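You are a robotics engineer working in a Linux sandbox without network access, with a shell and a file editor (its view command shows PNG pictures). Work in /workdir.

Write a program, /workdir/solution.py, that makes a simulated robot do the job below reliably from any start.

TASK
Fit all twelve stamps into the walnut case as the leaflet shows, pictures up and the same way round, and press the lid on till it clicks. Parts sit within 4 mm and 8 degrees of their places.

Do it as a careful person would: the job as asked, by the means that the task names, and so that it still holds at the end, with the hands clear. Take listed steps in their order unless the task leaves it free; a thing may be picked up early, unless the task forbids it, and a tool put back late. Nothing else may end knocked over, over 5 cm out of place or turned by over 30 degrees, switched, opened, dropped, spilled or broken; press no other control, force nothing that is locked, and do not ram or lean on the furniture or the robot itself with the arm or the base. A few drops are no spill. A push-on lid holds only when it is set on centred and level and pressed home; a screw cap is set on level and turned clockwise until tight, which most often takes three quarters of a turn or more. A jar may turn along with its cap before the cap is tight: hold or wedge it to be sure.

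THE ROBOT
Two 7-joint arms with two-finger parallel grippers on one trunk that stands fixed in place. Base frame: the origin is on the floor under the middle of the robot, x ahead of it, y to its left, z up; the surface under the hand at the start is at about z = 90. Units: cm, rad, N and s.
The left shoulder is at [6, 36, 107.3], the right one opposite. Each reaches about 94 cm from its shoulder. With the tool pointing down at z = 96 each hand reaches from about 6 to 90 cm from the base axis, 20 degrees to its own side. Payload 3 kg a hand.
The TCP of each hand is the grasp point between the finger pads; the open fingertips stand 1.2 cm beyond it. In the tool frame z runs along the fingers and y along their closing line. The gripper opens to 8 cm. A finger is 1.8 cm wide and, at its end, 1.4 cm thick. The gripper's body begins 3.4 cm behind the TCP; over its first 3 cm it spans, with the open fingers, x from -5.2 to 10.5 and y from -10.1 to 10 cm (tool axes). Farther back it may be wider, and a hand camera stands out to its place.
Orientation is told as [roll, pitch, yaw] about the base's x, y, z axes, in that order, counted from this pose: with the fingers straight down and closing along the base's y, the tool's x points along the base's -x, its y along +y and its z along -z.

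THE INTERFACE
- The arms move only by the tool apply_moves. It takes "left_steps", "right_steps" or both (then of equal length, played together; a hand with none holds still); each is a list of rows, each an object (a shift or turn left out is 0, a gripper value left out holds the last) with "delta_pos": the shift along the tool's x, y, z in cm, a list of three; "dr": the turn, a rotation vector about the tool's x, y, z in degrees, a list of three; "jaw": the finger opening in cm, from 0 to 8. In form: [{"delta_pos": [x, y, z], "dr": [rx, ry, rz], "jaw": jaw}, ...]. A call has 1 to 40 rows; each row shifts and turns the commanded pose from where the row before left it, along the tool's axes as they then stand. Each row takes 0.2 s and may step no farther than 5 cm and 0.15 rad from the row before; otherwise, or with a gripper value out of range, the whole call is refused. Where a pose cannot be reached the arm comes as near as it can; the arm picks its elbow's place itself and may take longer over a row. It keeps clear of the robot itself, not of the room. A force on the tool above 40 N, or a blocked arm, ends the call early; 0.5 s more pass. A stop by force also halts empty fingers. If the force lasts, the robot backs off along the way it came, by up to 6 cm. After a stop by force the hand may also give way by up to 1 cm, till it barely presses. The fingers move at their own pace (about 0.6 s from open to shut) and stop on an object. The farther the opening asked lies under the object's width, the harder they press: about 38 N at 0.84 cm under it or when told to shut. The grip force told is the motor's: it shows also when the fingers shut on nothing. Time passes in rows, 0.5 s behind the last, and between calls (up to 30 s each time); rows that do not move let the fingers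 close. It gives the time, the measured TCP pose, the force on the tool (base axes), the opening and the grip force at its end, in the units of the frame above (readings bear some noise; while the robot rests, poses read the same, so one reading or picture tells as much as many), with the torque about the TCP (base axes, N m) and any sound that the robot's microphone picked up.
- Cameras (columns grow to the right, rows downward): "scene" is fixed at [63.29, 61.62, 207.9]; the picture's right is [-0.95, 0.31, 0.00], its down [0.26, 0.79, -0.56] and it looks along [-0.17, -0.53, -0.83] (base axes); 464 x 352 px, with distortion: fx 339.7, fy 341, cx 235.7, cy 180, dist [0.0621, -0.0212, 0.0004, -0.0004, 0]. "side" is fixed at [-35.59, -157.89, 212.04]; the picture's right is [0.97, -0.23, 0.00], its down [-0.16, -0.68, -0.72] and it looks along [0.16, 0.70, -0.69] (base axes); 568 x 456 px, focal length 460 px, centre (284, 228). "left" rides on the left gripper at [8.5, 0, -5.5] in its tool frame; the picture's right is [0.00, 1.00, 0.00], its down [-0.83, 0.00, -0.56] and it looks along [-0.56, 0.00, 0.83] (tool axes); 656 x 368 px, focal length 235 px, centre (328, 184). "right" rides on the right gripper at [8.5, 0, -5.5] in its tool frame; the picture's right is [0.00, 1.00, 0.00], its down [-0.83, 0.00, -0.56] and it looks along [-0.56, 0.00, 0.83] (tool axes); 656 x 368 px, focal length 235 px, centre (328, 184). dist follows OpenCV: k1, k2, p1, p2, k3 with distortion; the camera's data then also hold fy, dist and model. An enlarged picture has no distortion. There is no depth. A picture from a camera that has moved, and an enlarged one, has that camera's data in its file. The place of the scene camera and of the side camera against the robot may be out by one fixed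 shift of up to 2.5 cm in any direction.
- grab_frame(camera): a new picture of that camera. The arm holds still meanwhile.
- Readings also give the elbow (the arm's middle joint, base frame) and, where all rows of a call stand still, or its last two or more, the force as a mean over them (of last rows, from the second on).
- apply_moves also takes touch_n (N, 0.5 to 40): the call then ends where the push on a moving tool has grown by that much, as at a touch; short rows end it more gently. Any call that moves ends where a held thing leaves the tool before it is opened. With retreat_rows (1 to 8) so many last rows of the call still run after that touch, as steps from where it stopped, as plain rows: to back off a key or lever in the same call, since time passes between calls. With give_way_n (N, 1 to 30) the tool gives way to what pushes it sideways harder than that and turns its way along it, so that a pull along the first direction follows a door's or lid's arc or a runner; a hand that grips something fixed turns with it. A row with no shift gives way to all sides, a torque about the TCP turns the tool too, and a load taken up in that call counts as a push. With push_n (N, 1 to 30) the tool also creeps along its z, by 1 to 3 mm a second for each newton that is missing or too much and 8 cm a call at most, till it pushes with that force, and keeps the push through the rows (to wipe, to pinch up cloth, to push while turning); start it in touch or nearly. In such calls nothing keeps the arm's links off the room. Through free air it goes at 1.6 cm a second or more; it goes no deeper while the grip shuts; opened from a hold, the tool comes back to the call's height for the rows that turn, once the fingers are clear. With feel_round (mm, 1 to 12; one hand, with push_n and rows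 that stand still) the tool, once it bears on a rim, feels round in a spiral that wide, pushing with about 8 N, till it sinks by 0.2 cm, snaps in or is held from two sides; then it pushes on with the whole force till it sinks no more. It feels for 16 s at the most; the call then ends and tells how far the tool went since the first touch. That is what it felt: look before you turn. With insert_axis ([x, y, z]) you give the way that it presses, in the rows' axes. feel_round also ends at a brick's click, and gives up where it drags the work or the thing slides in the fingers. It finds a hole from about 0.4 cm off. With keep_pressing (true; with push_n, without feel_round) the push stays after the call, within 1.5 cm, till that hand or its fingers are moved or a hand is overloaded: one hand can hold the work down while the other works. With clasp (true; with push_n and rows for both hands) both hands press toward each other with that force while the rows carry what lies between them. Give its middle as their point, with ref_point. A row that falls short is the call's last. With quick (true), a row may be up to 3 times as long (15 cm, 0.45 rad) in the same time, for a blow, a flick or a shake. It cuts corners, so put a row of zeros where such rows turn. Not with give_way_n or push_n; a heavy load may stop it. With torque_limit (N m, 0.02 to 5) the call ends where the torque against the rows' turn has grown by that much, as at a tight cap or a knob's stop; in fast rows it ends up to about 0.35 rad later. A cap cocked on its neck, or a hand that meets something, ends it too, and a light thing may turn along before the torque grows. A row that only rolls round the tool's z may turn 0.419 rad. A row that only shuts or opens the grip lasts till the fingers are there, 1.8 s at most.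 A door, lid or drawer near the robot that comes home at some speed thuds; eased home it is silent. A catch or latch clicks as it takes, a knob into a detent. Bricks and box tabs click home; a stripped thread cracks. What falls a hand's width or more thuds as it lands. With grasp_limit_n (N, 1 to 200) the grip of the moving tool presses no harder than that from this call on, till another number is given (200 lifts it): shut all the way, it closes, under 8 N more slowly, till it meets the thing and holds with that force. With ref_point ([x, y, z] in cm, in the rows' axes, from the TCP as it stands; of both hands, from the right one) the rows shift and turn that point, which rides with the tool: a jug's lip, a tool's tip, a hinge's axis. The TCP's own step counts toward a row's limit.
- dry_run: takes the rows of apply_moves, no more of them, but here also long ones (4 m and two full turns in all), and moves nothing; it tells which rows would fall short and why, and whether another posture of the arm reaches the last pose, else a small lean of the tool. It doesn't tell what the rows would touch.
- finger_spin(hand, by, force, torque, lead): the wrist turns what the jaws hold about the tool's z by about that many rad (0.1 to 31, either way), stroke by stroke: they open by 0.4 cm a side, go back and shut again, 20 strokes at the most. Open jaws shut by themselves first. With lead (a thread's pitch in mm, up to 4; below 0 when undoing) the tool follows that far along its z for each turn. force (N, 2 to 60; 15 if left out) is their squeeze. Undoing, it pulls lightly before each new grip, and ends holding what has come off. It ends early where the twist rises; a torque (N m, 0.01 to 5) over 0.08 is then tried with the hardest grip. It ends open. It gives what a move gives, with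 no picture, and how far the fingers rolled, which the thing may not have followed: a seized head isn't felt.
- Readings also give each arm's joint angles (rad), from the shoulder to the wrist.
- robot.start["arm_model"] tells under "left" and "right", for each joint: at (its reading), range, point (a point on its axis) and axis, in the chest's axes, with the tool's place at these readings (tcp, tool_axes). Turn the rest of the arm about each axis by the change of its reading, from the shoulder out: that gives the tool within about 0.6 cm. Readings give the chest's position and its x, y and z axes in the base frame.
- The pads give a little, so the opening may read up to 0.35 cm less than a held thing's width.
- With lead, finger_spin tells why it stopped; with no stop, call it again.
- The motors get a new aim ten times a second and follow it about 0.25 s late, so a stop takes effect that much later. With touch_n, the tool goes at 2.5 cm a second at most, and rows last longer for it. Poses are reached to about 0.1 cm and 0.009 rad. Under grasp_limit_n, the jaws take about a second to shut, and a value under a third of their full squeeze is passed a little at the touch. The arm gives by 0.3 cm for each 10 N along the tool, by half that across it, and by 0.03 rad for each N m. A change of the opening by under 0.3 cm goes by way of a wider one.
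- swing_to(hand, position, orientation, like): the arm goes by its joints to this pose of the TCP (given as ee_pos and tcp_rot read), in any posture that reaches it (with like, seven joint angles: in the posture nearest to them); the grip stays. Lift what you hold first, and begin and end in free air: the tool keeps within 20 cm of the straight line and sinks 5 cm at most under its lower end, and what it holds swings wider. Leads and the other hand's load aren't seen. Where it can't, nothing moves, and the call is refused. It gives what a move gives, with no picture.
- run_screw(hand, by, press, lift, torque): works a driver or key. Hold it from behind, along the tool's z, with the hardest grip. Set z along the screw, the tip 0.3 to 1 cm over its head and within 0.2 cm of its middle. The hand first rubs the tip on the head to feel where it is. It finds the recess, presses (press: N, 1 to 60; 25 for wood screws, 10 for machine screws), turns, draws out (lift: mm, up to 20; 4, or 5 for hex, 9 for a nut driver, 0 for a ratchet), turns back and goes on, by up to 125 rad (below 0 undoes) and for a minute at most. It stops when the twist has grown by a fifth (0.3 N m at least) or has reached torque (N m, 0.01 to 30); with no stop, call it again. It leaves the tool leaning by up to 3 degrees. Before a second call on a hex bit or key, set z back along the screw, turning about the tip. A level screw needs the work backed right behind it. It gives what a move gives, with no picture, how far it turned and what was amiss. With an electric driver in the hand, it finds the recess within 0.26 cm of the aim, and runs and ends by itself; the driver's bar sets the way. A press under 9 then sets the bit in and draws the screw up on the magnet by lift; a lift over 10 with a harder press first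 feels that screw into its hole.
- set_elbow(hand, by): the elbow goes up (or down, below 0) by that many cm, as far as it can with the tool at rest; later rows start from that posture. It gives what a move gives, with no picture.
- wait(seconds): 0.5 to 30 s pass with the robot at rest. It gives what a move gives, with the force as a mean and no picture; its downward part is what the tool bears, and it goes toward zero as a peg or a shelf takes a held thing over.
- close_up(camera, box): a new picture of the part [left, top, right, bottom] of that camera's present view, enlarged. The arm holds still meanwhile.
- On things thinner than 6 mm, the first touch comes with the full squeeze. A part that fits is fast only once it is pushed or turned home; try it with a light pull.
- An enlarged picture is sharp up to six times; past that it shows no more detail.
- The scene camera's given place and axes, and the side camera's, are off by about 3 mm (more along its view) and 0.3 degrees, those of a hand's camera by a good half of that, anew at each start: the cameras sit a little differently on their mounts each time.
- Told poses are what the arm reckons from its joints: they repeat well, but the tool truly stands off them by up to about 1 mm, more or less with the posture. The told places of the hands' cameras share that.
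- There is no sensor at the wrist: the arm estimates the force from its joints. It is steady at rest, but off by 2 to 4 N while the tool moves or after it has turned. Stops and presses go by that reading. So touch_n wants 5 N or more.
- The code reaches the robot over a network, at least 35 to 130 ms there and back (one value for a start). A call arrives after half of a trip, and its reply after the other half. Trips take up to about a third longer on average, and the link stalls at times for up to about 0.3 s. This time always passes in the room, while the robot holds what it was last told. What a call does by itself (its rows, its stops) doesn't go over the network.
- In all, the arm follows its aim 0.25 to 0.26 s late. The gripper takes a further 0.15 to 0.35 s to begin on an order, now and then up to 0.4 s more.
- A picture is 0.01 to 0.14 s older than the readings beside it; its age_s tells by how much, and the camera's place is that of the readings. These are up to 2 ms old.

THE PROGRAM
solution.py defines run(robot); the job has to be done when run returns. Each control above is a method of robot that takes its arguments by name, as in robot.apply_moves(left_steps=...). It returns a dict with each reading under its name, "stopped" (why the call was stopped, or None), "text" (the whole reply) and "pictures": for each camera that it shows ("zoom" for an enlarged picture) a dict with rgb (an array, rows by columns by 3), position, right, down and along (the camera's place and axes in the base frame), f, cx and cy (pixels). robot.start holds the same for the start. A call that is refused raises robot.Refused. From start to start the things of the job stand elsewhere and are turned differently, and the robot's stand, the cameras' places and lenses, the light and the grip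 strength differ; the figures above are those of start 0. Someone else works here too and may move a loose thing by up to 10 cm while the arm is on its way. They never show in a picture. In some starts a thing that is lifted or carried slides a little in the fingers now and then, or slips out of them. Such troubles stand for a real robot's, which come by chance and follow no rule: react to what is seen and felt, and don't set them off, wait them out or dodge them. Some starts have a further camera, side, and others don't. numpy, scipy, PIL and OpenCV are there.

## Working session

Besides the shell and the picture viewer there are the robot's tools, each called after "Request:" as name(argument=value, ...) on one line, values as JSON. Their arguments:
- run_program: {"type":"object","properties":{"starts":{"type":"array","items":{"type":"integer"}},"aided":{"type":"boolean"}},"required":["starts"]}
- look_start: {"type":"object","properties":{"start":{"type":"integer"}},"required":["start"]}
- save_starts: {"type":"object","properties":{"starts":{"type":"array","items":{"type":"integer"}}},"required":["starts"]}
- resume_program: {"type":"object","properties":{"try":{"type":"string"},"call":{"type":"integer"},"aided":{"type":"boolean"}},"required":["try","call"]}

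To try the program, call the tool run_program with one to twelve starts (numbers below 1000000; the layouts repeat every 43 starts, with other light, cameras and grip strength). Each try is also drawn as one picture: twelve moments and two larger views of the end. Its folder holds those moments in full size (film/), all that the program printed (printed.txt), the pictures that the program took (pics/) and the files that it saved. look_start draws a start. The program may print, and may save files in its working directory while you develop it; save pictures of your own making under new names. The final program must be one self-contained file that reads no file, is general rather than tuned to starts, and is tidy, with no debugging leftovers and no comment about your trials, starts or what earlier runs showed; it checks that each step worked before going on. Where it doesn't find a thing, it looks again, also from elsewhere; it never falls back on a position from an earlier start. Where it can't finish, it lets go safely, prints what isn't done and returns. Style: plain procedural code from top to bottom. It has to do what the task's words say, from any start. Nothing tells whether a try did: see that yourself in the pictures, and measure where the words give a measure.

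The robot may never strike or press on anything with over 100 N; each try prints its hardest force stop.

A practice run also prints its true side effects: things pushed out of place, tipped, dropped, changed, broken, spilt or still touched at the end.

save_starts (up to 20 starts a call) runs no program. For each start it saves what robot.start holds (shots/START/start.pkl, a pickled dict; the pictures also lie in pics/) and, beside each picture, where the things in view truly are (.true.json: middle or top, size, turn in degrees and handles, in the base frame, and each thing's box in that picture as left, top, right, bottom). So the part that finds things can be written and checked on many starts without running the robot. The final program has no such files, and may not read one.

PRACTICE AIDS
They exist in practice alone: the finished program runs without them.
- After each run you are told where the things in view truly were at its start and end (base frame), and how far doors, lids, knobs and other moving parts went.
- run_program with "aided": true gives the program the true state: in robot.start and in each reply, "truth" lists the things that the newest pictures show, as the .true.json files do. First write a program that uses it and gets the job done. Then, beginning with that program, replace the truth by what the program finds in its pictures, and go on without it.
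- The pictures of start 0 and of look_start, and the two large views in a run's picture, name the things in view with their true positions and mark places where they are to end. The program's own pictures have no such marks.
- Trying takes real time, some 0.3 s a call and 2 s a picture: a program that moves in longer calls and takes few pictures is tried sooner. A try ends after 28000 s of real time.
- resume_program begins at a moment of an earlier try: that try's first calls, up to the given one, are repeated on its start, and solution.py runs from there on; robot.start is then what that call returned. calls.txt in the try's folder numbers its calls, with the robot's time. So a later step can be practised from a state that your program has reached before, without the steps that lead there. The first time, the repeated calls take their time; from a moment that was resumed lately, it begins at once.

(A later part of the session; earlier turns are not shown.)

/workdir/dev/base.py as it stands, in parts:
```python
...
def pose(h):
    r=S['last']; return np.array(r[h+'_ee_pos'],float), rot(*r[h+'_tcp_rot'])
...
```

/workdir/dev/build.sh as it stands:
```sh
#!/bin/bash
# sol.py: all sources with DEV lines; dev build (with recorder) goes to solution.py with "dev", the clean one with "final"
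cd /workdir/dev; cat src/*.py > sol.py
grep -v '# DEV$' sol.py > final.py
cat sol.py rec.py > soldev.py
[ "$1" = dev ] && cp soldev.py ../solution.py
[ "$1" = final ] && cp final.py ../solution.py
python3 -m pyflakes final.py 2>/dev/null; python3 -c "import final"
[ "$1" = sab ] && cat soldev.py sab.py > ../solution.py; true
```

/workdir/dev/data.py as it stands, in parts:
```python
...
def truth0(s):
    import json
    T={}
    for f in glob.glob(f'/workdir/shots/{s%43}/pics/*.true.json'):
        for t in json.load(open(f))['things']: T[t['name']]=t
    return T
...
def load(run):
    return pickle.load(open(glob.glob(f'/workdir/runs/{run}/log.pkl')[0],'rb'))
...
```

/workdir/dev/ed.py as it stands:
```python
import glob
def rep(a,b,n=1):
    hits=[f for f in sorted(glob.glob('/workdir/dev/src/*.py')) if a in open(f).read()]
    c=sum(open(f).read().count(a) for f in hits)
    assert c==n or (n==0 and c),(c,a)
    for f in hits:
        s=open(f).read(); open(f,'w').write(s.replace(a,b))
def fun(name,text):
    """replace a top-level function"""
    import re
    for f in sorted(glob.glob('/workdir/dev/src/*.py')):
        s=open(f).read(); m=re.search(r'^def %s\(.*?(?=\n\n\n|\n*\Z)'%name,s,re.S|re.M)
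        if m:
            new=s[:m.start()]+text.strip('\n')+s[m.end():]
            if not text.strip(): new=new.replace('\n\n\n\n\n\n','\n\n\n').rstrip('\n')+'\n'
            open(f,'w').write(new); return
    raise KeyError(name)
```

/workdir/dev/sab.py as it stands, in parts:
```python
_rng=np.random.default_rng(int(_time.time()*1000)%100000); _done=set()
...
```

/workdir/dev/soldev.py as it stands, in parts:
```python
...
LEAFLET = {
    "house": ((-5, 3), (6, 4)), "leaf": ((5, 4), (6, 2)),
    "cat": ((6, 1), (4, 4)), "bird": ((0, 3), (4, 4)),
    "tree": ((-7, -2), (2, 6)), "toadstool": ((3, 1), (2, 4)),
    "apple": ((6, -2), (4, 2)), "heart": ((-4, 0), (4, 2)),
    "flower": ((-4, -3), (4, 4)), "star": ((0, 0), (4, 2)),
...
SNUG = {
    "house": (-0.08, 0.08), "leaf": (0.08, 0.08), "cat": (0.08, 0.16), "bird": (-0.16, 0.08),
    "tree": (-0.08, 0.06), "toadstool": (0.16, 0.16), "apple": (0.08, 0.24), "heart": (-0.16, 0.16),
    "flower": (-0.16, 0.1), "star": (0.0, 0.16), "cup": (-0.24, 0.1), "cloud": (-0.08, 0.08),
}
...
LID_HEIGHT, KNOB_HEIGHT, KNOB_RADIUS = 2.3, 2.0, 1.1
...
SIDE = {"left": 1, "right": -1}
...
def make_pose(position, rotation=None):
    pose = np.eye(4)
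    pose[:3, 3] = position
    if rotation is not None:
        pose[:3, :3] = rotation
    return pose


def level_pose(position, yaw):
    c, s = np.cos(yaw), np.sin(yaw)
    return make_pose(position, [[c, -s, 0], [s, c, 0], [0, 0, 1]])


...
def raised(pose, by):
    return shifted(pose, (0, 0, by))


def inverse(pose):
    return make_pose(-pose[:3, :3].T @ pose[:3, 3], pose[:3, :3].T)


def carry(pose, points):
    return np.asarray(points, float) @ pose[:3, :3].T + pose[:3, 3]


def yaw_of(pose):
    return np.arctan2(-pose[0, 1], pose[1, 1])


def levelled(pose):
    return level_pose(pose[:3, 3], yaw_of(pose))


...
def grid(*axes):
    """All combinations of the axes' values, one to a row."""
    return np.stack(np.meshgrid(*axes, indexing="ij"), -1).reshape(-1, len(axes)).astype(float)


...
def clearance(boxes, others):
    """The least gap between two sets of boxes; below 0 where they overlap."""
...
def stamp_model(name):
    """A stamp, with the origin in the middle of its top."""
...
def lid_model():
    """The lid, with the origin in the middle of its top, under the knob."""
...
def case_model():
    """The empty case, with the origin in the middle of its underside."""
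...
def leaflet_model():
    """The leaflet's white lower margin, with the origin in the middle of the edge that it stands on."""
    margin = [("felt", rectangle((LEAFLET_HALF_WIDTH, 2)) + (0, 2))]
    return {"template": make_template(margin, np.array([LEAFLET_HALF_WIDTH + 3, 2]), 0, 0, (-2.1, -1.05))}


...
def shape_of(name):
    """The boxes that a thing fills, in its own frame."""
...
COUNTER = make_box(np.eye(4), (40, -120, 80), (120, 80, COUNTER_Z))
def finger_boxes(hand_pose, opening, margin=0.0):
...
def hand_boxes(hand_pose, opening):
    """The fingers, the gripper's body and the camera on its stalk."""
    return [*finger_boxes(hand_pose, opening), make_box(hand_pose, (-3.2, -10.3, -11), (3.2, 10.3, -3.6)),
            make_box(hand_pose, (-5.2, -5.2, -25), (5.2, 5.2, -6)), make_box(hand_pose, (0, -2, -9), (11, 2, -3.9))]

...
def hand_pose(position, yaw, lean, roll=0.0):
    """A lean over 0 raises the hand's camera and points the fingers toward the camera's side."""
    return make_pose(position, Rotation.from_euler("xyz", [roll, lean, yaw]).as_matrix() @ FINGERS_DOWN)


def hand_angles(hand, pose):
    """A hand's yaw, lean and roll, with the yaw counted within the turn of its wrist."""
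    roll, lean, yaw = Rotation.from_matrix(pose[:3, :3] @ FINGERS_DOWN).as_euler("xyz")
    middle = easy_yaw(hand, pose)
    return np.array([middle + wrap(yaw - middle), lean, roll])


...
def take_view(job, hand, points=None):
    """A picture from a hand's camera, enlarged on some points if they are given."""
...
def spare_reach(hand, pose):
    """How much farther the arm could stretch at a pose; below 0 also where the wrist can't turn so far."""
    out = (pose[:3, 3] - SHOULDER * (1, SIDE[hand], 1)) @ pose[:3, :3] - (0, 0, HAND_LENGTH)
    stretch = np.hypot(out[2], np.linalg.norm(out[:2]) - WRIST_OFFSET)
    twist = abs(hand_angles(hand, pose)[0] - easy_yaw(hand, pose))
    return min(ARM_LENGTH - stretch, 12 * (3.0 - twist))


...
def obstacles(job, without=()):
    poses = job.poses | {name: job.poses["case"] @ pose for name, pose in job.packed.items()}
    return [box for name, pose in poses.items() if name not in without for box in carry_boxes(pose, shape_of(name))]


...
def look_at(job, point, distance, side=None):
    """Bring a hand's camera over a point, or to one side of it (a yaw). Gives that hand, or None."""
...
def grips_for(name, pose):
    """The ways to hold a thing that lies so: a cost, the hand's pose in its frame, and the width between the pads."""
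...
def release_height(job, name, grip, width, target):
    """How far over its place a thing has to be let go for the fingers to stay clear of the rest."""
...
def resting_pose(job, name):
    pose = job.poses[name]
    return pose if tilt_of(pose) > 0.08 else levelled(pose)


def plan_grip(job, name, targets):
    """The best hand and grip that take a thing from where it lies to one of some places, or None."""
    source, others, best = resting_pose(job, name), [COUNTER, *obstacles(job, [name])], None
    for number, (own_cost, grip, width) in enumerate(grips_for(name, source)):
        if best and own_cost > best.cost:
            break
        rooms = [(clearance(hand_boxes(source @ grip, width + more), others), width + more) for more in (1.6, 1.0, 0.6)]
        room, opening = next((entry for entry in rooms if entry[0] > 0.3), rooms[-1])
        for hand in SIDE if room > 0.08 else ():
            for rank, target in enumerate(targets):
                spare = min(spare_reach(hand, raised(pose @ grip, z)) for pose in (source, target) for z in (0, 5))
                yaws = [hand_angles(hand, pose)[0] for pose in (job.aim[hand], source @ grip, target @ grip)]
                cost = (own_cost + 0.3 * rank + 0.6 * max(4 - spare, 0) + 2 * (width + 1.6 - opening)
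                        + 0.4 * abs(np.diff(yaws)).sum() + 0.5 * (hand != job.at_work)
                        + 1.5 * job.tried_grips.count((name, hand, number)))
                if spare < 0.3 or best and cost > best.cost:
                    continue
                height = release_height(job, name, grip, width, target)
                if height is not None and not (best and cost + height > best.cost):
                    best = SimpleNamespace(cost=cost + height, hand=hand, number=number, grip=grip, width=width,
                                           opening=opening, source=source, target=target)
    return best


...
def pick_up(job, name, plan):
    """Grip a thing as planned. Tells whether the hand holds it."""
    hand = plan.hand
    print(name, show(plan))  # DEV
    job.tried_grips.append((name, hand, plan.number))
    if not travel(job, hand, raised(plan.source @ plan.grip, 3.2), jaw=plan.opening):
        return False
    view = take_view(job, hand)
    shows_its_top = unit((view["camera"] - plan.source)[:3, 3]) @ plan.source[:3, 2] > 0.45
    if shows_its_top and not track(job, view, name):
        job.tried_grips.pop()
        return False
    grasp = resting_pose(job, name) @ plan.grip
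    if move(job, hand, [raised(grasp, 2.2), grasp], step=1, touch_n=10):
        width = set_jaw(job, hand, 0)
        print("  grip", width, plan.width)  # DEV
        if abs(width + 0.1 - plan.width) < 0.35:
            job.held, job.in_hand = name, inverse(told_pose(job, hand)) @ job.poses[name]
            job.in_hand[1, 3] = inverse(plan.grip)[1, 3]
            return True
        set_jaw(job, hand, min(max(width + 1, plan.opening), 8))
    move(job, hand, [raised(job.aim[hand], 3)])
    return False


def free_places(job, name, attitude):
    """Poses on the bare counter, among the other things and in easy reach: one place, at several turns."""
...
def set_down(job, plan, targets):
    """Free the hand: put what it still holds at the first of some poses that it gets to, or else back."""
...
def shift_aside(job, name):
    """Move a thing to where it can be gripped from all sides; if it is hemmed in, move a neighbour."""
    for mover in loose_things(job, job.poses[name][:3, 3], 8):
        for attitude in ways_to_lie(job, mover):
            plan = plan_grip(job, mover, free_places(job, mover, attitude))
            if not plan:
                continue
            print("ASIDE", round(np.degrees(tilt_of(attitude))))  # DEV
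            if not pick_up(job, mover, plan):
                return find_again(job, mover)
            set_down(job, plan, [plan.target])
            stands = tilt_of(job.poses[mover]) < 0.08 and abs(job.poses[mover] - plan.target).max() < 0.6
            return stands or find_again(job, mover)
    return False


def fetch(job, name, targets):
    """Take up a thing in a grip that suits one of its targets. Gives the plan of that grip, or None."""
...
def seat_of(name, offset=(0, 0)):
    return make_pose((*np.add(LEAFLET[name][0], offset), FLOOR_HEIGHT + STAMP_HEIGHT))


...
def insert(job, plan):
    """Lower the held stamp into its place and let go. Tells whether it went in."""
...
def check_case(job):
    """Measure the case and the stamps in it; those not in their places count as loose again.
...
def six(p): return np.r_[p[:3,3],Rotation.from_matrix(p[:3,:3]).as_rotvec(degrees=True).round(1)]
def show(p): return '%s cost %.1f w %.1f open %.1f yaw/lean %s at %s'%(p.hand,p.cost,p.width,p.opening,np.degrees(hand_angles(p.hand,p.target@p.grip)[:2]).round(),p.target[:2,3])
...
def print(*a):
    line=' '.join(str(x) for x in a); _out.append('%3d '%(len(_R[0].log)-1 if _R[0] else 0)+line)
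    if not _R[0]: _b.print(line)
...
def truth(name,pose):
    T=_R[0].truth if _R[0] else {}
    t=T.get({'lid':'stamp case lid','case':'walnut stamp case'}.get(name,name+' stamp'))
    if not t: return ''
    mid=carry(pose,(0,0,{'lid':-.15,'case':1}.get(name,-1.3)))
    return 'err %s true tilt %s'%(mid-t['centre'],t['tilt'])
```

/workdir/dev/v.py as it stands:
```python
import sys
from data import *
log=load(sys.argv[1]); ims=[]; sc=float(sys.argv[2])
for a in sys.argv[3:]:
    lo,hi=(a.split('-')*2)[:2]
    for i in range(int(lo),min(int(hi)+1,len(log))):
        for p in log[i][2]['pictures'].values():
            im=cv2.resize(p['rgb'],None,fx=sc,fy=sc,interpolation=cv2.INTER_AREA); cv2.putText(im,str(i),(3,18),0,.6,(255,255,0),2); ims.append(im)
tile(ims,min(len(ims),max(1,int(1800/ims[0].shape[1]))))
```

Request:
run_program(starts=[3,6,9,13], aided=true)

```text
start 3: the program ran to its end; ended at 158 s after 100 calls; force stops 0; side effects: none; picture: runs/016_start3/film.png
truly, at the start (base frame, cm): walnut stamp case middle [76.5, 3.8, 91.0], turned -99.0 degrees; house stamp middle [74.3, -22.9, 91.3], turned 41.0 degrees; bird stamp middle [62.5, -16.8, 91.3], turned 62.0 degrees; leaf stamp middle [78.2, 21.6, 91.3], turned -161.0 degrees; toadstool stamp middle [78.8, 27.7, 91.3], turned 175.0 degrees; cat stamp middle [72.3, 36.2, 91.3], turned -94.0 degrees; tree stamp middle [82.5, -16.0, 91.3], turned 89.0 degrees; heart stamp middle [63.9, -4.5, 91.3], turned 25.0 degrees; star stamp middle [70.0, -12.0, 91.3], turned 150.0 degrees; flower stamp middle [61.0, 8.6, 91.3], turned -134.0 degrees; cup stamp middle [86.0, 30.7, 91.3], turned 79.0 degrees; apple stamp middle [59.2, 30.1, 91.3], turned 93.0 degrees; cloud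 stamp middle [62.3, 22.0, 91.3], turned -165.0 degrees; stamp case lid middle [93.8, -29.5, 92.2], turned 8.0 degrees
truly, at the end (base frame, cm): walnut stamp case middle [76.5, 3.8, 91.0], turned -99.0 degrees; house stamp middle [79.5, 8.0, 91.9], turned -90.0 degrees; bird stamp middle [62.5, -16.8, 91.3], turned 62.0 degrees; leaf stamp middle [78.2, 21.6, 91.3], turned -161.0 degrees; toadstool stamp middle [78.8, 27.7, 91.3], turned 175.0 degrees; cat stamp middle [72.3, 36.2, 91.3], turned -94.0 degrees; tree stamp middle [82.5, -16.0, 91.3], turned 89.0 degrees; heart stamp middle [63.9, -4.5, 91.3], turned 25.0 degrees; star stamp middle [70.0, -12.0, 91.3], turned 150.0 degrees; flower stamp middle [61.0, 8.6, 91.3], turned -134.0 degrees; cup stamp middle [86.0, 30.7, 91.3], turned 79.0 degrees; apple stamp middle [59.2, 30.1, 91.3], turned 93.0 degrees; cloud stamp middle [62.3, 22.0, 91.3], turned -165.0 degrees; stamp case lid middle [93.8, -29.5, 92.2], turned 8.0 degrees; ink refill middle [75.0, -69.0, 96.7], turned -90.0 degrees; trim ring middle [75.0, -63.0, 94.0], turned -90.0 degrees
real 203 cpu 34 packed 0 100 Not done: the lid is off; not packed: house, leaf, cat, bird, tree, toadstool, apple, heart, flower, star, cup, cloud

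start 6: the program ran to its end; ended at 136 s after 72 calls; force stops 0; side effects: none; picture: runs/016_start6/film.png
truly, at the start (base frame, cm): walnut stamp case middle [75.3, 15.5, 91.0], turned -87.0 degrees; house stamp middle [59.1, 0.8, 91.3], turned 69.0 degrees; bird stamp middle [61.3, 18.5, 91.3], turned -47.0 degrees; leaf stamp middle [93.5, 43.9, 91.3], turned 18.0 degrees; toadstool stamp middle [72.9, 33.2, 91.3], turned 94.0 degrees; cat stamp middle [77.8, 40.6, 91.3], turned -26.0 degrees; tree stamp middle [60.4, -23.1, 91.3], turned -128.0 degrees; heart stamp middle [66.7, 2.4, 91.3], turned 3.0 degrees; star stamp middle [75.7, -4.8, 91.3], turned -113.0 degrees; flower stamp middle [64.1, 26.2, 91.3], turned 148.0 degrees; cup stamp middle [64.0, 44.7, 91.3], turned 90.0 degrees; apple stamp middle [57.0, 25.3, 91.3], turned -84.0 degrees; cloud stamp middle [61.2, 11.4, 91.3], turned -6.0 degrees; stamp case lid middle [75.3, -25.7, 92.2], turned -126.0 degrees
truly, at the end (base frame, cm): walnut stamp case middle [75.3, 15.6, 91.0], turned -87.0 degrees; house stamp middle [78.0, 20.8, 91.9], turned -87.0 degrees; bird stamp middle [61.3, 18.5, 91.3], turned -47.0 degrees; leaf stamp middle [93.5, 43.9, 91.3], turned 18.0 degrees; toadstool stamp middle [72.9, 33.2, 91.3], turned 94.0 degrees; cat stamp middle [77.8, 40.6, 91.3], turned -26.0 degrees; tree stamp middle [60.4, -23.1, 91.3], turned -128.0 degrees; heart stamp middle [66.7, 2.4, 91.3], turned 3.0 degrees; star stamp middle [75.7, -4.8, 91.3], turned -113.0 degrees; flower stamp middle [64.1, 26.2, 91.3], turned 148.0 degrees; cup stamp middle [64.0, 44.7, 91.3], turned 90.0 degrees; apple stamp middle [57.0, 25.3, 91.3], turned -84.0 degrees; cloud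 stamp middle [61.2, 11.4, 91.3], turned -6.0 degrees; stamp case lid middle [75.3, -25.7, 92.2], turned -126.0 degrees; ink refill middle [75.0, -59.0, 96.7], turned -90.0 degrees; trim ring middle [75.0, -53.0, 94.0], turned -90.0 degrees
real 163 cpu 22 packed 1  72 Not done: the lid is off; not packed: leaf, cat, bird, tree, toadstool, apple, heart, flower, star, cup, cloud

start 9: the program ran to its end; ended at 254 s after 117 calls; force stops 0; side effects: none; picture: runs/016_start9/film.png
truly, at the start (base frame, cm): walnut stamp case middle [76.9, -7.4, 91.0], turned -79.0 degrees; house stamp middle [68.6, -49.3, 91.3], turned -148.0 degrees; bird stamp middle [64.8, -28.1, 91.3], turned 120.0 degrees; leaf stamp middle [78.8, 7.5, 91.3], turned 25.0 degrees; toadstool stamp middle [63.6, 5.0, 91.3], turned -170.0 degrees; cat stamp middle [75.1, 16.1, 91.3], turned 32.0 degrees; tree stamp middle [77.9, -34.2, 91.3], turned 79.0 degrees; heart stamp middle [62.9, -17.4, 91.3], turned -101.0 degrees; star stamp middle [67.1, -38.1, 91.3], turned 93.0 degrees; flower stamp middle [61.2, -10.1, 91.3], turned -75.0 degrees; cup stamp middle [67.3, 16.9, 91.3], turned 134.0 degrees; apple stamp middle [65.6, -3.0, 91.3], turned 92.0 degrees; cloud stamp middle [93.2, 24.8, 91.3], turned 127.0 degrees; stamp case lid middle [84.2, -47.8, 92.2], turned -91.0 degrees
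truly, at the end (base frame, cm): walnut stamp case middle [77.0, -7.3, 91.0], turned -80.0 degrees; house stamp middle [79.2, -1.9, 91.9], turned -80.0 degrees; bird stamp middle [64.8, -28.1, 91.3], turned 120.0 degrees; leaf stamp middle [78.3, -19.7, 93.0], turned -78.0 degrees; toadstool stamp middle [63.6, 5.0, 91.3], turned -170.0 degrees; cat stamp middle [75.1, 16.1, 91.3], turned 32.0 degrees; tree stamp middle [77.9, -34.2, 91.3], turned 79.0 degrees; heart stamp middle [62.9, -17.4, 91.3], turned -101.0 degrees; star stamp middle [67.1, -38.1, 91.3], turned 93.0 degrees; flower stamp middle [61.2, -10.1, 91.3], turned -75.0 degrees; cup stamp middle [67.3, 16.9, 91.3], turned 134.0 degrees; apple stamp middle [65.6, -3.0, 91.3], turned 92.0 degrees; cloud stamp middle [93.2, 24.8, 91.3], turned 127.0 degrees; stamp case lid middle [84.2, -47.8, 92.2], turned -91.0 degrees; pen barrel middle [75.0, -67.0, 95.5], turned -90.0 degrees; ink refill middle [75.0, -79.0, 96.7], turned -90.0 degrees
truly, parts that move: left stock cupboard door turns from 0 (shut) to 108 (open) degrees: 0 at the start, 0 to 0 on the way, 0 at the end
real 287 cpu 47 packed 1 117 Not done: the lid is off; not packed: leaf, cat, bird, tree, toadstool, apple, heart, flower, star, cup, cloud

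start 13: the program ran to its end; ended at 496 s after 190 calls; force stops 0; side effects: none; picture: runs/016_start13/film.png
truly, at the start (base frame, cm): walnut stamp case middle [66.5, 1.1, 91.0], turned -9.0 degrees; house stamp middle [60.9, -13.3, 91.3], turned 84.0 degrees; bird stamp middle [68.3, -44.2, 91.3], turned 94.0 degrees; leaf stamp middle [59.5, 19.2, 91.3], turned -59.0 degrees; toadstool stamp middle [67.8, 29.3, 91.3], turned 130.0 degrees; cat stamp middle [81.9, 17.6, 91.3], turned 148.0 degrees; tree stamp middle [69.2, -12.6, 91.3], turned 66.0 degrees; heart stamp middle [68.7, -20.9, 91.3], turned 125.0 degrees; star stamp middle [81.8, 6.8, 91.3], turned 83.0 degrees; flower stamp middle [62.8, -20.6, 91.3], turned -99.0 degrees; cup stamp middle [67.1, 21.5, 91.3], turned 48.0 degrees; apple stamp middle [60.1, 28.4, 91.3], turned -117.0 degrees; cloud stamp middle [74.7, 29.3, 91.3], turned 72.0 degrees; stamp case lid middle [87.8, -36.4, 92.2], turned -144.0 degrees
truly, at the end (base frame, cm): walnut stamp case middle [66.5, 1.2, 91.0], turned -9.0 degrees; house stamp middle [62.0, 4.9, 91.9], turned -8.0 degrees; bird stamp middle [68.3, -44.2, 91.3], turned 94.0 degrees; leaf stamp middle [75.6, 20.8, 91.3], turned 61.0 degrees; toadstool stamp middle [67.8, 29.3, 91.3], turned 130.0 degrees; cat stamp middle [81.9, 17.6, 91.3], turned 148.0 degrees; tree stamp middle [69.2, -12.6, 91.3], turned 66.0 degrees; heart stamp middle [68.7, -20.9, 91.3], turned 125.0 degrees; star stamp middle [81.8, 6.8, 91.3], turned 83.0 degrees; flower stamp middle [62.8, -20.6, 91.3], turned -99.0 degrees; cup stamp middle [67.1, 21.5, 91.3], turned 48.0 degrees; apple stamp middle [60.1, 28.4, 91.3], turned -117.0 degrees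; cloud stamp middle [74.7, 29.3, 91.3], turned 72.0 degrees; stamp case lid middle [87.8, -36.4, 92.2], turned -144.0 degrees; ink refill middle [75.0, -74.0, 96.7], turned -90.0 degrees; trim ring middle [75.0, -68.0, 94.0], turned -90.0 degrees
truly, parts that move: left stock cupboard door turns from 0 (shut) to 108 (open) degrees: 0 at the start, 0 to 0 on the way, 0 at the end
real 571 cpu 118 packed 1 190 Not done: the lid is off; not packed: leaf, cat, bird, tree, toadstool, apple, heart, flower, star, cup, cloud
```

```bash
cd /workdir/dev; for s in 3 6 9 13; do echo == $s; ./d 016_start$s | sed -n '/DROP/,$p' | grep -v "track\|leaflet\| held \| miss \| rim \| way \| case \.\|MISS\|walls" | cut -c1-150 | head -32; done
```

```text
== 3
 30 DROP house slot [80.84 7.32]
 37 askew house [.89 .89 .89] [(np.float64(.94), 74.6, 9.0, 91.7, 19), (np.float64(.94), 74.6, 9.0, 91.8, 22)]
 40 ASKEW house .65 [74.79 8.99 92.94] 25 err [-.56 .15 -.13] true tilt 180
 43 askew house [.85 .83 .83] [(np.float64(.82), 75.1, 9.0, 92.5, 1), (np.float64(.82), 75.1, 9.0, 92.6, 1)]
 46 ASKEW house .77 [74.7 8.93 93.02] 5 err [-.22 .02 -.17] true tilt 180
 48 house left cost 1.2 w 5.9 open 7.5 yaw/lean [-189. 10.] at [80.16 8.51]
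 52 grip 5.83 5.92
 73 spot house .83 [66.93 15.35] .53 1.0
 73 FREE .97 [-.02 .11 -1.07 -6.6 -.6 2.8] err [-.07 .07 -.21] true tilt 180
 73 askew house [.87 .86 .85] [(np.float64(.93), 67.0, 15.4, 91.6, 9), (np.float64(.93), 67.0, 15.4, 91.5, 7)]
 76 ASKEW house .82 [66.94 15.44 92.28] 14 err [-.37 .13 -.28] true tilt 180
 78 house left cost .5 w 5.9 open 7.5 yaw/lean [-189. 20.] at [80.14 8.5]
 82 grip 5.83 5.92
 87 STOP stopped in row 10 (left hand): the force on the tool changed by as much as was asked; the commanded pose now lies on the row's line, as far a
 87 in .05 [-.1, .8, -3.9] 141.2
 88 off [.21 -.31 .67 .2 -.1 .2] .67
 92 house .65 [.39 -.57 9.3] (-.08, .08) free .97 [-.9 -1.7 1.]
 94 house .64 [.37 -.56 9.3] (-.08, .08) free .96 [-.89 -6. -.5]
 96 house .65 [.39 -.54 9.2] (-.08, .08) free .97 [-.76 -2.5 -.2]
 96 NOT SEATED house
 99 spot house .81 [79.62 8.08] .95 1.0
 99 FREE .96 [.01 -.01 -.23 -7.3 -1.8 -.2] err [.08 .07 -1.08] true tilt 180
100 Not done: the lid is off; not packed: house, leaf, cat, bird, tree, toadstool, apple, heart, flower, star, cup, cloud
== 6
 43 DROP house slot [78.3 19.88]
 50 askew house [.89 .88 .88] [(np.float64(.77), 75.9, 19.4, 92.9, 18), (np.float64(.77), 75.9, 19.4, 93.0, 20)]
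 53 ASKEW house 1.0 [75.95 19.4 93.22] 1 err [.04 0 .02] true tilt 0
 55 house left cost 2.0 w 5.9 open 7.5 yaw/lean [-177. 20.] at [78.15 20.71]
 59 grip 5.83 5.92
 66 in .05 [.7, .9, .2] 124.6
 67 off [.01 -.03 .11 .4 .1 0] .12
 71 house 1.0 [-.06 -.05 .1] (-.08, .08) free 1.0 [.09 0 .3]
 72 Not done: the lid is off; not packed: leaf, cat, bird, tree, toadstool, apple, heart, flower, star, cup, cloud
== 9
 30 DROP house side [75.06 -23.74]
 38 spot house .91 [74.81 -20.39] 1.0 1.0
 40 house right cost 2.7 w 5.9 open 7.5 yaw/lean [190 30.] at [78.99 -1.75]
 44 grip 5.83 5.92
 51 in .05 [-.3, -1.2, 1.0] 82.2
 52 off [.01 .03 .04 .3 0 0] .04
 56 house 1.0 [-.03 .07 0] (-.08, .08) free 1.0 [.12 -.2 .4]
 56 ASIDE 0
 56 leaf left cost 1.4 w 1.9 open 3.5 yaw/lean [-200 20.] at [70.14 7.75]
 61 grip 1.83 1.92
 66 leaf right cost 6.3 w 1.9 open 3.5 yaw/lean [-80 10.] at [81.84 -11.63]
 71 grip 1.8 1.92
 71 DROP leaf case [77.35 -15.56]
 78 askew leaf [.6 .57 .52] []
 80 askew leaf [.7 .67 .67] []
 82 askew leaf [.63 .56 .55] []
 84 askew leaf [.65 .65 .65] []
 86 askew leaf [.56 .53 .53] []
117 Not done: the lid is off; not packed: leaf, cat, bird, tree, toadstool, apple, heart, flower, star, cup, cloud
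== 13
 47 DROP house case [60.13 1.05]
 54 askew house [.74 .73 .73] []
 56 askew house [.82 .8 .8] []
 58 askew house [.82 .8 .77] []
 60 askew house [.78 .78 .77] [(np.float64(.73), 63.7, .0, 92.3, 74), (np.float64(.72), 63.6, -.0, 92.3, 72)]
 63 ASKEW house .56 [63.79 .26 92.61] 76 err [.23 .13 -.3] true tilt 90
 65 askew house [.83 .82 .82] [(np.float64(.71), 63.2, -2.1, 92.4, 28), (np.float64(.71), 63.2, -2.2, 92.4, 28)]
 68 ASKEW house .93 [63.04 -2.29 92.53] 90 err [.13 .05 -.07] true tilt 90
 70 ASIDE 23
 70 house left cost 8.6 w 5.9 open 7.5 yaw/lean [-47. -37.] at [61.05 -32.1]
 75 grip 5.81 5.92
 78 STOP stopped in row 11 (left hand): the force on the tool changed by as much as was asked; the commanded pose now lies on the row's line, as far a
 82 askew house [.79 .75 .72] []
 84 askew house [.82 .79 .78] []
 87 askew house [.84 .83 .77] [(np.float64(.73), 63.3, -2.4, 92.6, 89)]
 90 ASKEW house .84 [63.21 -2.23 92.46] 90 err [.19 .11 -.15] true tilt 90
 90 ASIDE 23
 90 house left cost 8.6 w 5.9 open 7.5 yaw/lean [-47. -37.] at [61.05 -32.1]
 95 grip 5.81 5.92
 98 STOP stopped in row 10 (left hand): the force on the tool changed by as much as was asked; the commanded pose now lies on the row's line, as far a
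102 askew house [.8 .73 .72] []
104 askew house [.83 .81 .8] []
107 askew house [.85 .82 .77] [(np.float64(.73), 63.4, -2.3, 92.5, 89)]
110 ASKEW house .85 [63.42 -2.28 92.51] 90 err [.11 .06 -.09] true tilt 90
110 ASIDE 23
110 house left cost 8.7 w 5.9 open 7.5 yaw/lean [-47. -27.] at [61.05 -32.1]
115 grip 5.81 5.92
123 spot house .92 [60.75 -31.77] 1.0 1.0
123 house right cost 1.0 w 5.9 open 7.5 yaw/lean [81. 20.] at [62.09 4.93]
128 grip 5.81 5.92
133 in .05 [1.1, .6, .1] 343.0
134 off [.05 -.05 .09 0 -.1 .1] .09
```

```bash
cd /workdir/dev; python3 v.py 016_start3 0.9 37 38 48 73 92; cp /tmp/m.png /tmp/m1.png; python3 v.py 016_start9 0.9 78-86;  ./d 016_start13 | sed -n '/^134/,$p' | grep -v "track\|leaflet\| held \| miss \| rim \| way \| case \.\|MISS\|walls" | cut -c1-150 | head -32
```

```text
134 off [.05 -.05 .09 0 -.1 .1] .09
138 house 1.0 [-.06 .05 .1] (-.08, .08) free 1.0 [.14 .4 -1.1]
138 leaf left cost 1.3 w 5.9 open 7.5 yaw/lean [-99. 20.] at [72.29 4.47]
143 grip 5.81 5.92
143 DROP leaf side [77.44 19.66]
150 askew leaf [.42 .41 .4] []
152 askew leaf [.65 .62 .62] []
154 askew leaf [.48 .4 .39] []
156 askew leaf [.63 .62 .61] []
158 askew leaf [.55 .54 .53] []
160 askew leaf [.55 .54 .54] []
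190 Not done: the lid is off; not packed: leaf, cat, bird, tree, toadstool, apple, heart, flower, star, cup, cloud
```

View /tmp/m1.png

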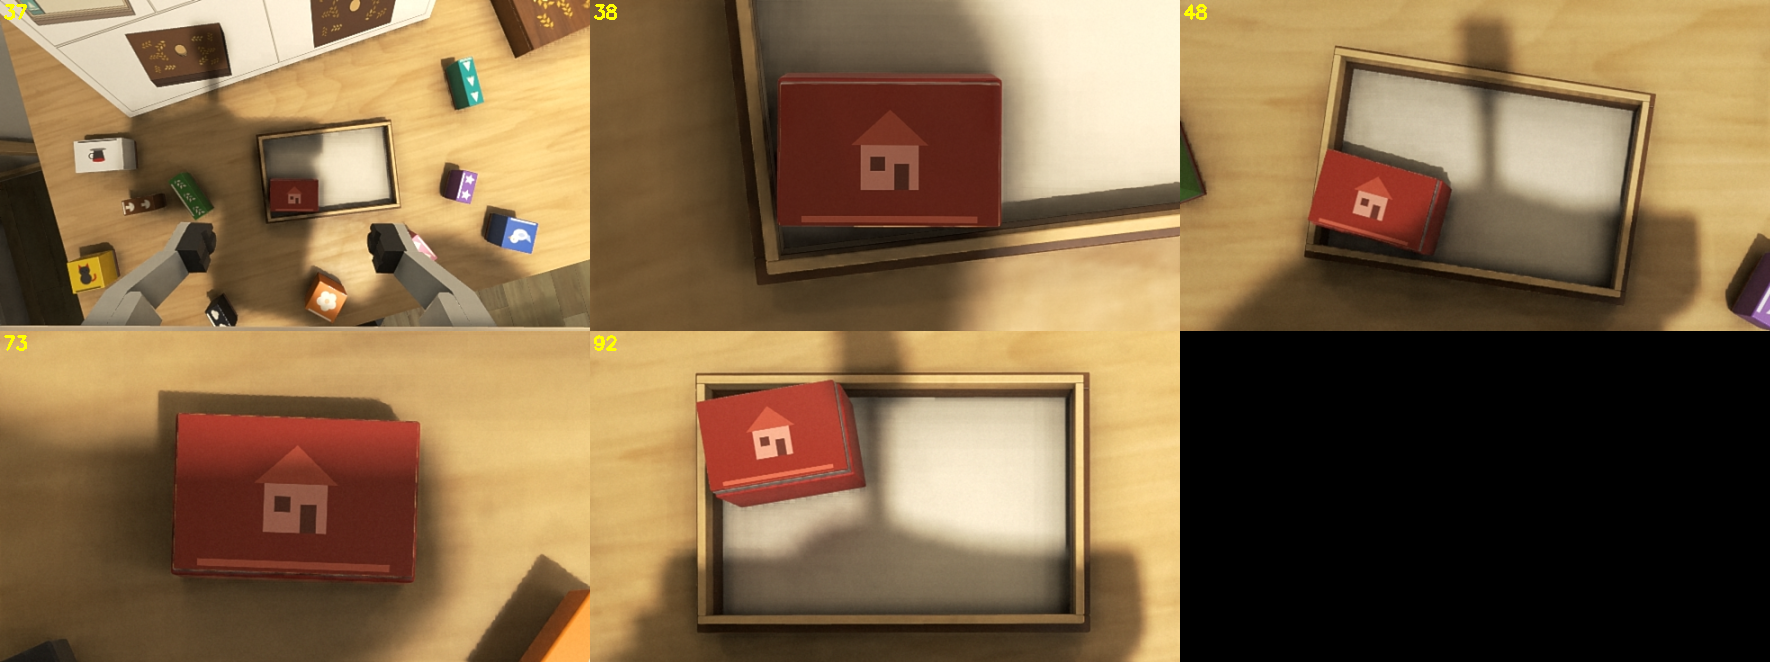

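View /tmp/m.png

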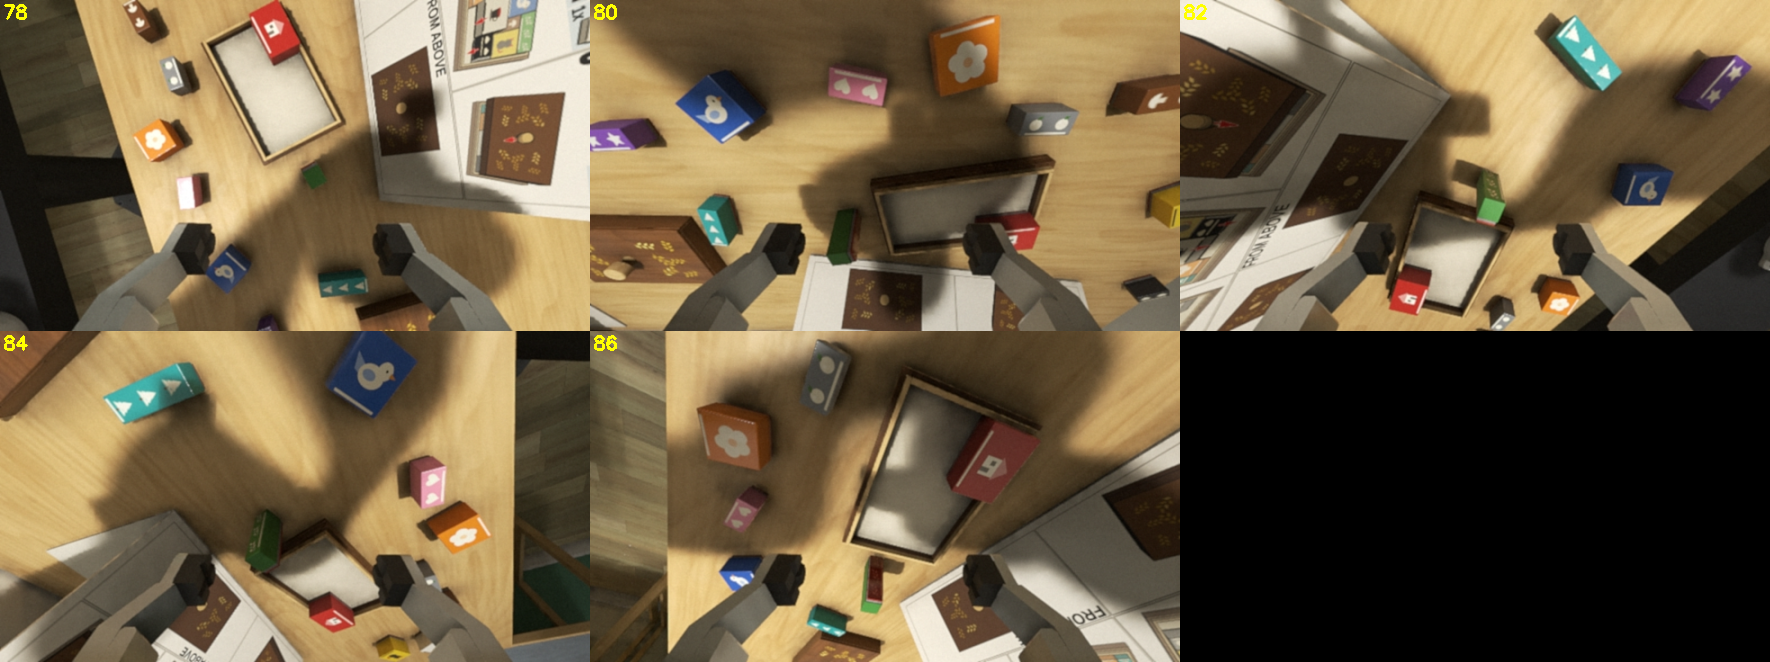

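```bash
cd /workdir/dev; cat >> data.py <<'E'
def state(run,call):
    import soldev as S
    st=pickle.load(open(f'/workdir/runs/{run}/states.pkl','rb')); job=S.SimpleNamespace(**st[call])
    job.models=S.make_models() if hasattr(S,'make_models') else {n:S.stamp_model(n) for n in S.LEAFLET}|{"case":S.case_model(),"lid":S.lid_model(),"leaflet":S.leaflet_model()}
    return job
E
cat > /tmp/b.py <<'E'
from data import *
from soldev import *
job=state('016_start6',71)
print(six(job.poses['leaflet']),six(job.poses['leaf']))
src=resting_pose(job,'leaf')
for c,g,w in grips_for('leaf',src):
    sp=[spare_reach('left',raised(src@g,z)) for z in (0,5)]
    if min(sp)>-.5: print(round(c,1),w,np.degrees(hand_angles('left',src@g)).round(),np.array(sp),[round(clearance([b],obstacles(job,['leaf'])),1).item() for b in hand_boxes(src@g,w+.6)])
E
./p /tmp/b.py; ./d 016_start6 | grep leaflet; ./d 016_start6 | grep "spot leaf"; python3 v.py 016_start6 1 $(./d 016_start6 | grep leaflet | sed -n 2p | awk '{print $1}')
```

```text
[ 88.77  14.45  90.     0.     0.   -77.5 ] [93.39 43.88 92.63 -0.    0.1  17.9 ]
0.7 1.92 [-162.   30.    0.] [1.92 1.76] [6.9, 7.3, 2.9, 1.5, -5.1, -0.2, 3.3]
1.4 1.92 [-162.   40.    0.] [3.88 3.95] [6.9, 7.2, 2.9, 1.4, -5.2, -0.2, 3.3]
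1.5 1.92 [-162.   20.    0.] [0.74 0.39] [6.7, 7.2, 2.8, 1.4, -5.1, -0.0, 3.4]
2.2 1.92 [-162.   30.    0.] [3.35 3.19] [6.7, 7.1, 2.8, 1.3, -5.0, -0.1, 3.3]
2.2 1.92 [-162.   30.    0.] [0.48 0.32] [7.0, 7.4, 3.1, 1.6, -5.1, -0.1, 3.5]
2.9 1.92 [-162.   40.    0.] [5.32 5.39] [6.7, 7.1, 2.8, 1.3, -4.3, -0.2, 3.2]
2.9 1.92 [-162.   40.    0.] [2.45 2.52] [7.0, 7.4, 3.1, 1.6, -5.1, -0.2, 3.3]
6.7 1.92 [-162.   30.    0.] [1.92 1.74] [6.9, 7.3, 2.9, 1.5, -5.1, -0.2, 3.4]
7.4 1.92 [-162.   40.    0.] [3.9  3.94] [6.9, 7.2, 2.9, 1.4, -5.2, -0.2, 3.3]
7.5 1.92 [-162.   20.    0.] [0.73 0.35] [6.7, 7.2, 2.8, 1.4, -5.1, -0.0, 3.4]
8.2 1.92 [-162.   30.    0.] [3.35 3.17] [6.7, 7.1, 2.8, 1.3, -4.8, -0.1, 3.3]
8.2 1.92 [-162.   30.    0.] [0.48 0.3 ] [7.0, 7.4, 3.1, 1.6, -5.0, -0.1, 3.5]
8.9 1.92 [-162.   40.    0.] [5.33 5.38] [6.7, 7.1, 2.8, 1.3, -4.1, -0.1, 3.2]
8.9 1.92 [-162.   40.    0.] [2.46 2.51] [7.0, 7.4, 3.1, 1.6, -5.1, -0.1, 3.3]
 3 leaflet .83 [88.77 14.45]
 14 leaflet .82 [88.55 15.11]
 21 leaflet .66 [92.51 -1.17]
 23 leaflet .70 [93.39 -59.05]
 26 leaflet .78 [88.33 15.87]
 28 leaflet .73 [87.01 21.37]
 31 leaflet .70 [90.31 8.17]
 33 leaflet .62 [93.17 -49.05]
 36 leaflet .81 [89.21 12.83]
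 18 spot leaf .82 [93.38 43.82] 1.0 1.0
```

View /tmp/m.png

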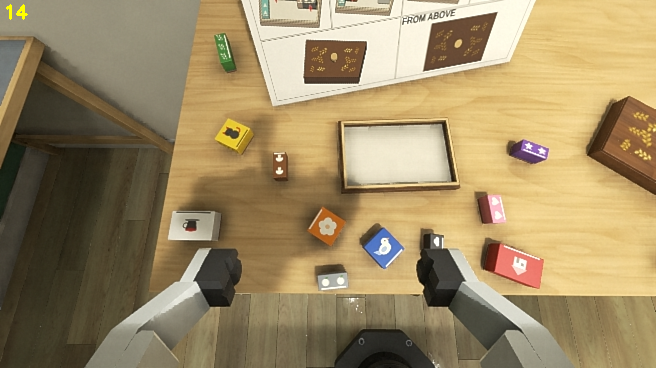

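```bash
cd /workdir/dev; cat > /tmp/e.py <<'E'
from ed import *
fun('grips_for','''
def tip_drop(lean):
    """How far the fingertips' lowest point is under the TCP."""
    return 1.25 * np.cos(lean) + 0.92 * abs(np.sin(lean))


def knob_grips():
    """The ways to hold the lid: a cost, the hand's pose in the lid's frame, and the width between the pads."""
    return [(3 * lean + abs(np.cos(yaw)), hand_pose((0, 0, tip_drop(lean) + 0.3), yaw, lean), 2 * KNOB_RADIUS)
            for lean, yaw in np.radians(grid([0, 10, 20, 30, 40, 48], np.arange(0, 360, 15)))]


def stamp_grips(name, pose, rough):
    """The same for a stamp that lies so. Rough grips, by any face and also askew, only serve to move it aside."""
    grips, (middle, half) = [], shape_of(name)[0]
    leans = np.radians([20, 10, 30, 0, 40] + rough * [45, 50, -20])
    skews = np.radians([0] + rough * [15, -15, 30, -30])
    for axes in Rotation.create_group("O").as_matrix():
        if pose[2, :3] @ axes[:, 2] < 0.4 or axes[2, 2] < 0.5 and not rough:
            continue
        length, width, height = 2 * half @ abs(axes)
        alongs = [0] + (length > 3) * [length / 4, -length / 4] + rough * [length / 2 - 0.45, 0.45 - length / 2]
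        for lean, skew, along, depth in grid(leans, skews, alongs, [0.8, 0.5]):
            span = (width + 1.84 * abs(np.sin(skew))) / np.cos(skew)
            grip = middle @ make_pose(0, axes) @ hand_pose((along, 0, height / 2 + tip_drop(lean) - depth), skew, lean)
            cost = 4 * abs(lean - 0.35) + 14 * abs(skew) + abs(along) + 20 * (0.8 - depth)
            if span < 7:
                grips.append((cost + 8 * abs((pose @ grip)[2, 1]) + 4 * (abs(along) > length / 4), grip, span))
    return grips
''')
fun('plan_grip','''
def plan_grip(job, name, targets, rough=False):
    """The best hand and grip that take a thing from where it lies to one of some places, or None."""
    source, others, best = resting_pose(job, name), [COUNTER, *obstacles(job, [name])], None
    grips = knob_grips() if name == "lid" else stamp_grips(name, source, rough)
    for number, (own_cost, grip, width) in sorted(enumerate(grips), key=lambda entry: entry[1][0]):
        if best and own_cost > best.cost:
            break
        hands = [hand for hand in SIDE if spare_reach(hand, source @ grip) > 0.3]
        if not hands or clearance(hand_boxes(source @ grip, width + 0.6), others) < 0.08:
            continue
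        gap = next((gap for gap in (1.6, 1.0) if clearance(finger_boxes(source @ grip, width + gap), others) > 0.3), 0.6)
        for hand in hands:
            for rank, target in enumerate(targets):
                spare = min(spare_reach(hand, raised(pose @ grip, z)) for pose in (source, target) for z in (0, 5))
                yaws = [hand_angles(hand, pose)[0] for pose in (job.aim[hand], source @ grip, target @ grip)]
                cost = (own_cost + 0.3 * rank + 0.6 * max(4 - spare, 0) + 2 * (1.6 - gap)
                        + 0.4 * abs(np.diff(yaws)).sum() + 0.5 * (hand != job.at_work)
                        + 1.5 * job.tried_grips.count((name, hand, number)))
                if spare < 0.3 or best and cost > best.cost:
                    continue
                height = release_height(job, name, grip, width, target)
                if height is not None and not (best and cost + height > best.cost):
                    best = SimpleNamespace(cost=cost + height, hand=hand, number=number, grip=grip, width=width,
                                           opening=min(width + gap, 8), source=source, target=target)
    return best
''')
rep('(length > 3) * [length','int(length > 3) * [length')
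rep('free_places(job, mover, attitude))','free_places(job, mover, attitude), rough=True)')
rep('if abs(width + 0.1 - plan.width) < 0.35:','if 1.5 < width < plan.width + 0.25:')
E
./p /tmp/e.py; ./build.sh; cat > /tmp/b.py <<'E'
from data import *
from soldev import *
import time
job=state('016_start6',71)
t=time.time(); F=free_places(job,'leaf',levelled(job.poses['case'])); p=plan_grip(job,'leaf',F,True); print(time.time()-t,p and (show(p),six(p.grip),np.degrees(hand_angles(p.hand,p.source@p.grip))))
import os
seen=set()
for r in sorted(glob.glob('/workdir/runs/01[3-6]_*/states.pkl')):
    run=r.split('/')[-2]; s=int(run.split('start')[1]); st=pickle.load(open(r,'rb')); L=st[max(st)]['poses']['leaflet']
    for n,t in truth0(s).items():
        if n.endswith('stamp') or 'lid' in n:
            q=carry(inverse(L),t['centre']); d=min(np.linalg.norm(np.array(t['centre'][:2])-(6,y)) for y in (36,-36))
            if q[1]>-5 and abs(q[0])<36 or d>86: print(s,n,'side gap %.1f depth %.1f dist %.1f'%(abs(q[0])-21,q[1],d),'leaflet',six(L)[[0,1,5]])
E
./p /tmp/b.py
```

```text
0.5334556102752686 ('left cost 23.5 w 3.3 open 4.9 yaw/lean [-177.   50.] at [58.46 -0.21]', array([ -2.51,   0.  ,   1.01, 147.5 , -39.5 ,  68.8 ]), array([-192.14,   50.  ,   -0.  ]))
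0 heart stamp side gap -15.1 depth -4.8 dist 82.3 leaflet [ 89.43  -6.01 -88.2 ]
0 apple stamp side gap 7.9 depth 0.3 dist 83.8 leaflet [ 89.43  -6.01 -88.2 ]
1 star stamp side gap 8.5 depth 6.8 dist 91.3 leaflet [ 88.55  10.49 -89.4 ]
1 cup stamp side gap 8.7 depth -4.2 dist 78.1 leaflet [ 88.55  10.49 -89.4 ]
2 leaf stamp side gap 6.1 depth -0.7 dist 78.5 leaflet [ 83.93  -3.81 -90.6 ]
29 cup stamp side gap 6.5 depth 5.4 dist 89.7 leaflet [ 91.19   6.53 -88.2 ]
7 stamp case lid side gap 16.2 depth 8.6 dist 88.7 leaflet [ 90.75  10.05 -97.7 ]
22 toadstool stamp side gap 11.7 depth -2.2 dist 80.7 leaflet [ 88.99 -12.61 -87.  ]
22 apple stamp side gap 8.7 depth 4.8 dist 88.2 leaflet [ 88.99 -12.61 -87.  ]
3 cup stamp side gap 4.1 depth -4.3 dist 80.2 leaflet [ 91.63   5.87 -87.  ]
3 stamp case lid side gap 14.4 depth 0.3 dist 88.0 leaflet [ 91.63   5.87 -87.  ]
6 leaf stamp side gap 6.7 depth 11.0 dist 87.9 leaflet [ 88.77  14.45 -77.5 ]
9 cloud stamp side gap 9.1 depth -2.0 dist 87.9 leaflet [  89.87   -5.13 -100.1 ]
```

```bash
cd /workdir/dev; cat > /tmp/b.py <<'E'
from data import *
from soldev import *
import time
job=state('016_start6',71); rng=np.random.default_rng(1); case=job.poses['case']; job.packed={}
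res=[]
while len(res)<70:
    L=level_pose((rng.uniform(84,92),rng.uniform(-20,15),90),np.radians(rng.uniform(-102,-78))); sd=rng.choice([1,-1]); gap,dep=rng.uniform(5.5,10),rng.uniform(0,12)
    p=carry(L,(sd*(21+gap),dep,2.6)); d=min(np.linalg.norm(p[:2]-(6,y)) for y in (36,-36))
    if d>91.5 or p[1]>46: continue
    n=rng.choice(list(LEAFLET)); job.poses={'leaflet':L,'case':level_pose((75,L[1,3],90),-1.57),n:level_pose(p,rng.uniform(-3.14,3.14))}
    t=time.time(); pl=plan_grip(job,n,free_places(job,n,job.poses['case']),True); res.append((pl.cost if pl else 99,time.time()-t))
    if not pl or pl.cost>17: print(n,'gap %.1f dep %.1f d %.1f'%(gap,dep,d),p[:2],round(np.degrees(yaw_of(job.poses[n]))),pl and round(pl.cost,1))
r=np.array(res); print(np.percentile(r[:,0],[25,50,75,90]),r[:,1].max())
E
./p /tmp/b.py
```

```text
cloud gap 6.9 dep 5.1 d 91.4 [97.26 40.11] 118 None
tree gap 9.6 dep 8.3 d 91.4 [97.35 37.51] -152 None
tree gap 6.8 dep 8.6 d 90.7 [96.59 40.75] -6 None
apple gap 6.9 dep 9.5 d 89.8 [95.8 37.6] 86 None
[ 2.87  4.11  8.27 12.35] 0.4488675594329834
```

```bash
cd /workdir/dev; cat > ds.py <<'E'
MODES=['case','case','slot','stamp','side','side']
def fill_case(job):
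    names=list(LEAFLET); k=_rng.choice([0,0,4,6]); _done.update(names[:k]); hard=['toadstool','apple','cup','cloud']
    rest=sorted(names[k:],key=lambda n:_rng.random()-.5*(n in hard))[:8]
    for name in names[:k]+rest:
        if name not in job.poses: continue
        if name in _done: plan=fetch(job,name,[job.poses["case"]@seat_of(name,SNUG[name])])
        else:
            plan=plan_grip(job,name,[raised(job.poses["case"]@seat_of(name)@level_pose(0,a),4) for a in (0,1.5,3,4.5)])
            if plan and not pick_up(job,name,plan): plan=None
        if not plan: continue
        if insert(job,plan):
            job.packed[name]=seat_of(name,SNUG[name]); del job.poses[name]; check_case(job); continue
        set_down(job,plan,[])
        place=np.r_[job.poses.pop(name)[:2,3]+_rng.uniform(-4,4,2),92]
        for side in (None,0,2.1,-2.1,1.05,-1.05):
            hand=look_at(job,place,26 if side is None else 23,side)
            if not hand: continue
            take_view(job,hand); t=job.robot.truth[name+' stamp']
            print('DATA',name,side,place[0],place[1],t['tilt'])
            take_view(job,hand,t['centre']+grid([-4.5,4.5],[-4.5,4.5],[-2,2]))
        job.poses[name]=level_pose(np.add(t['centre'],(0,0,1.3)),np.radians(t['yaw']))
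    return False
E
cat soldev.py sab.py ds.py > ../solution.py
```

```text
(no output)
```

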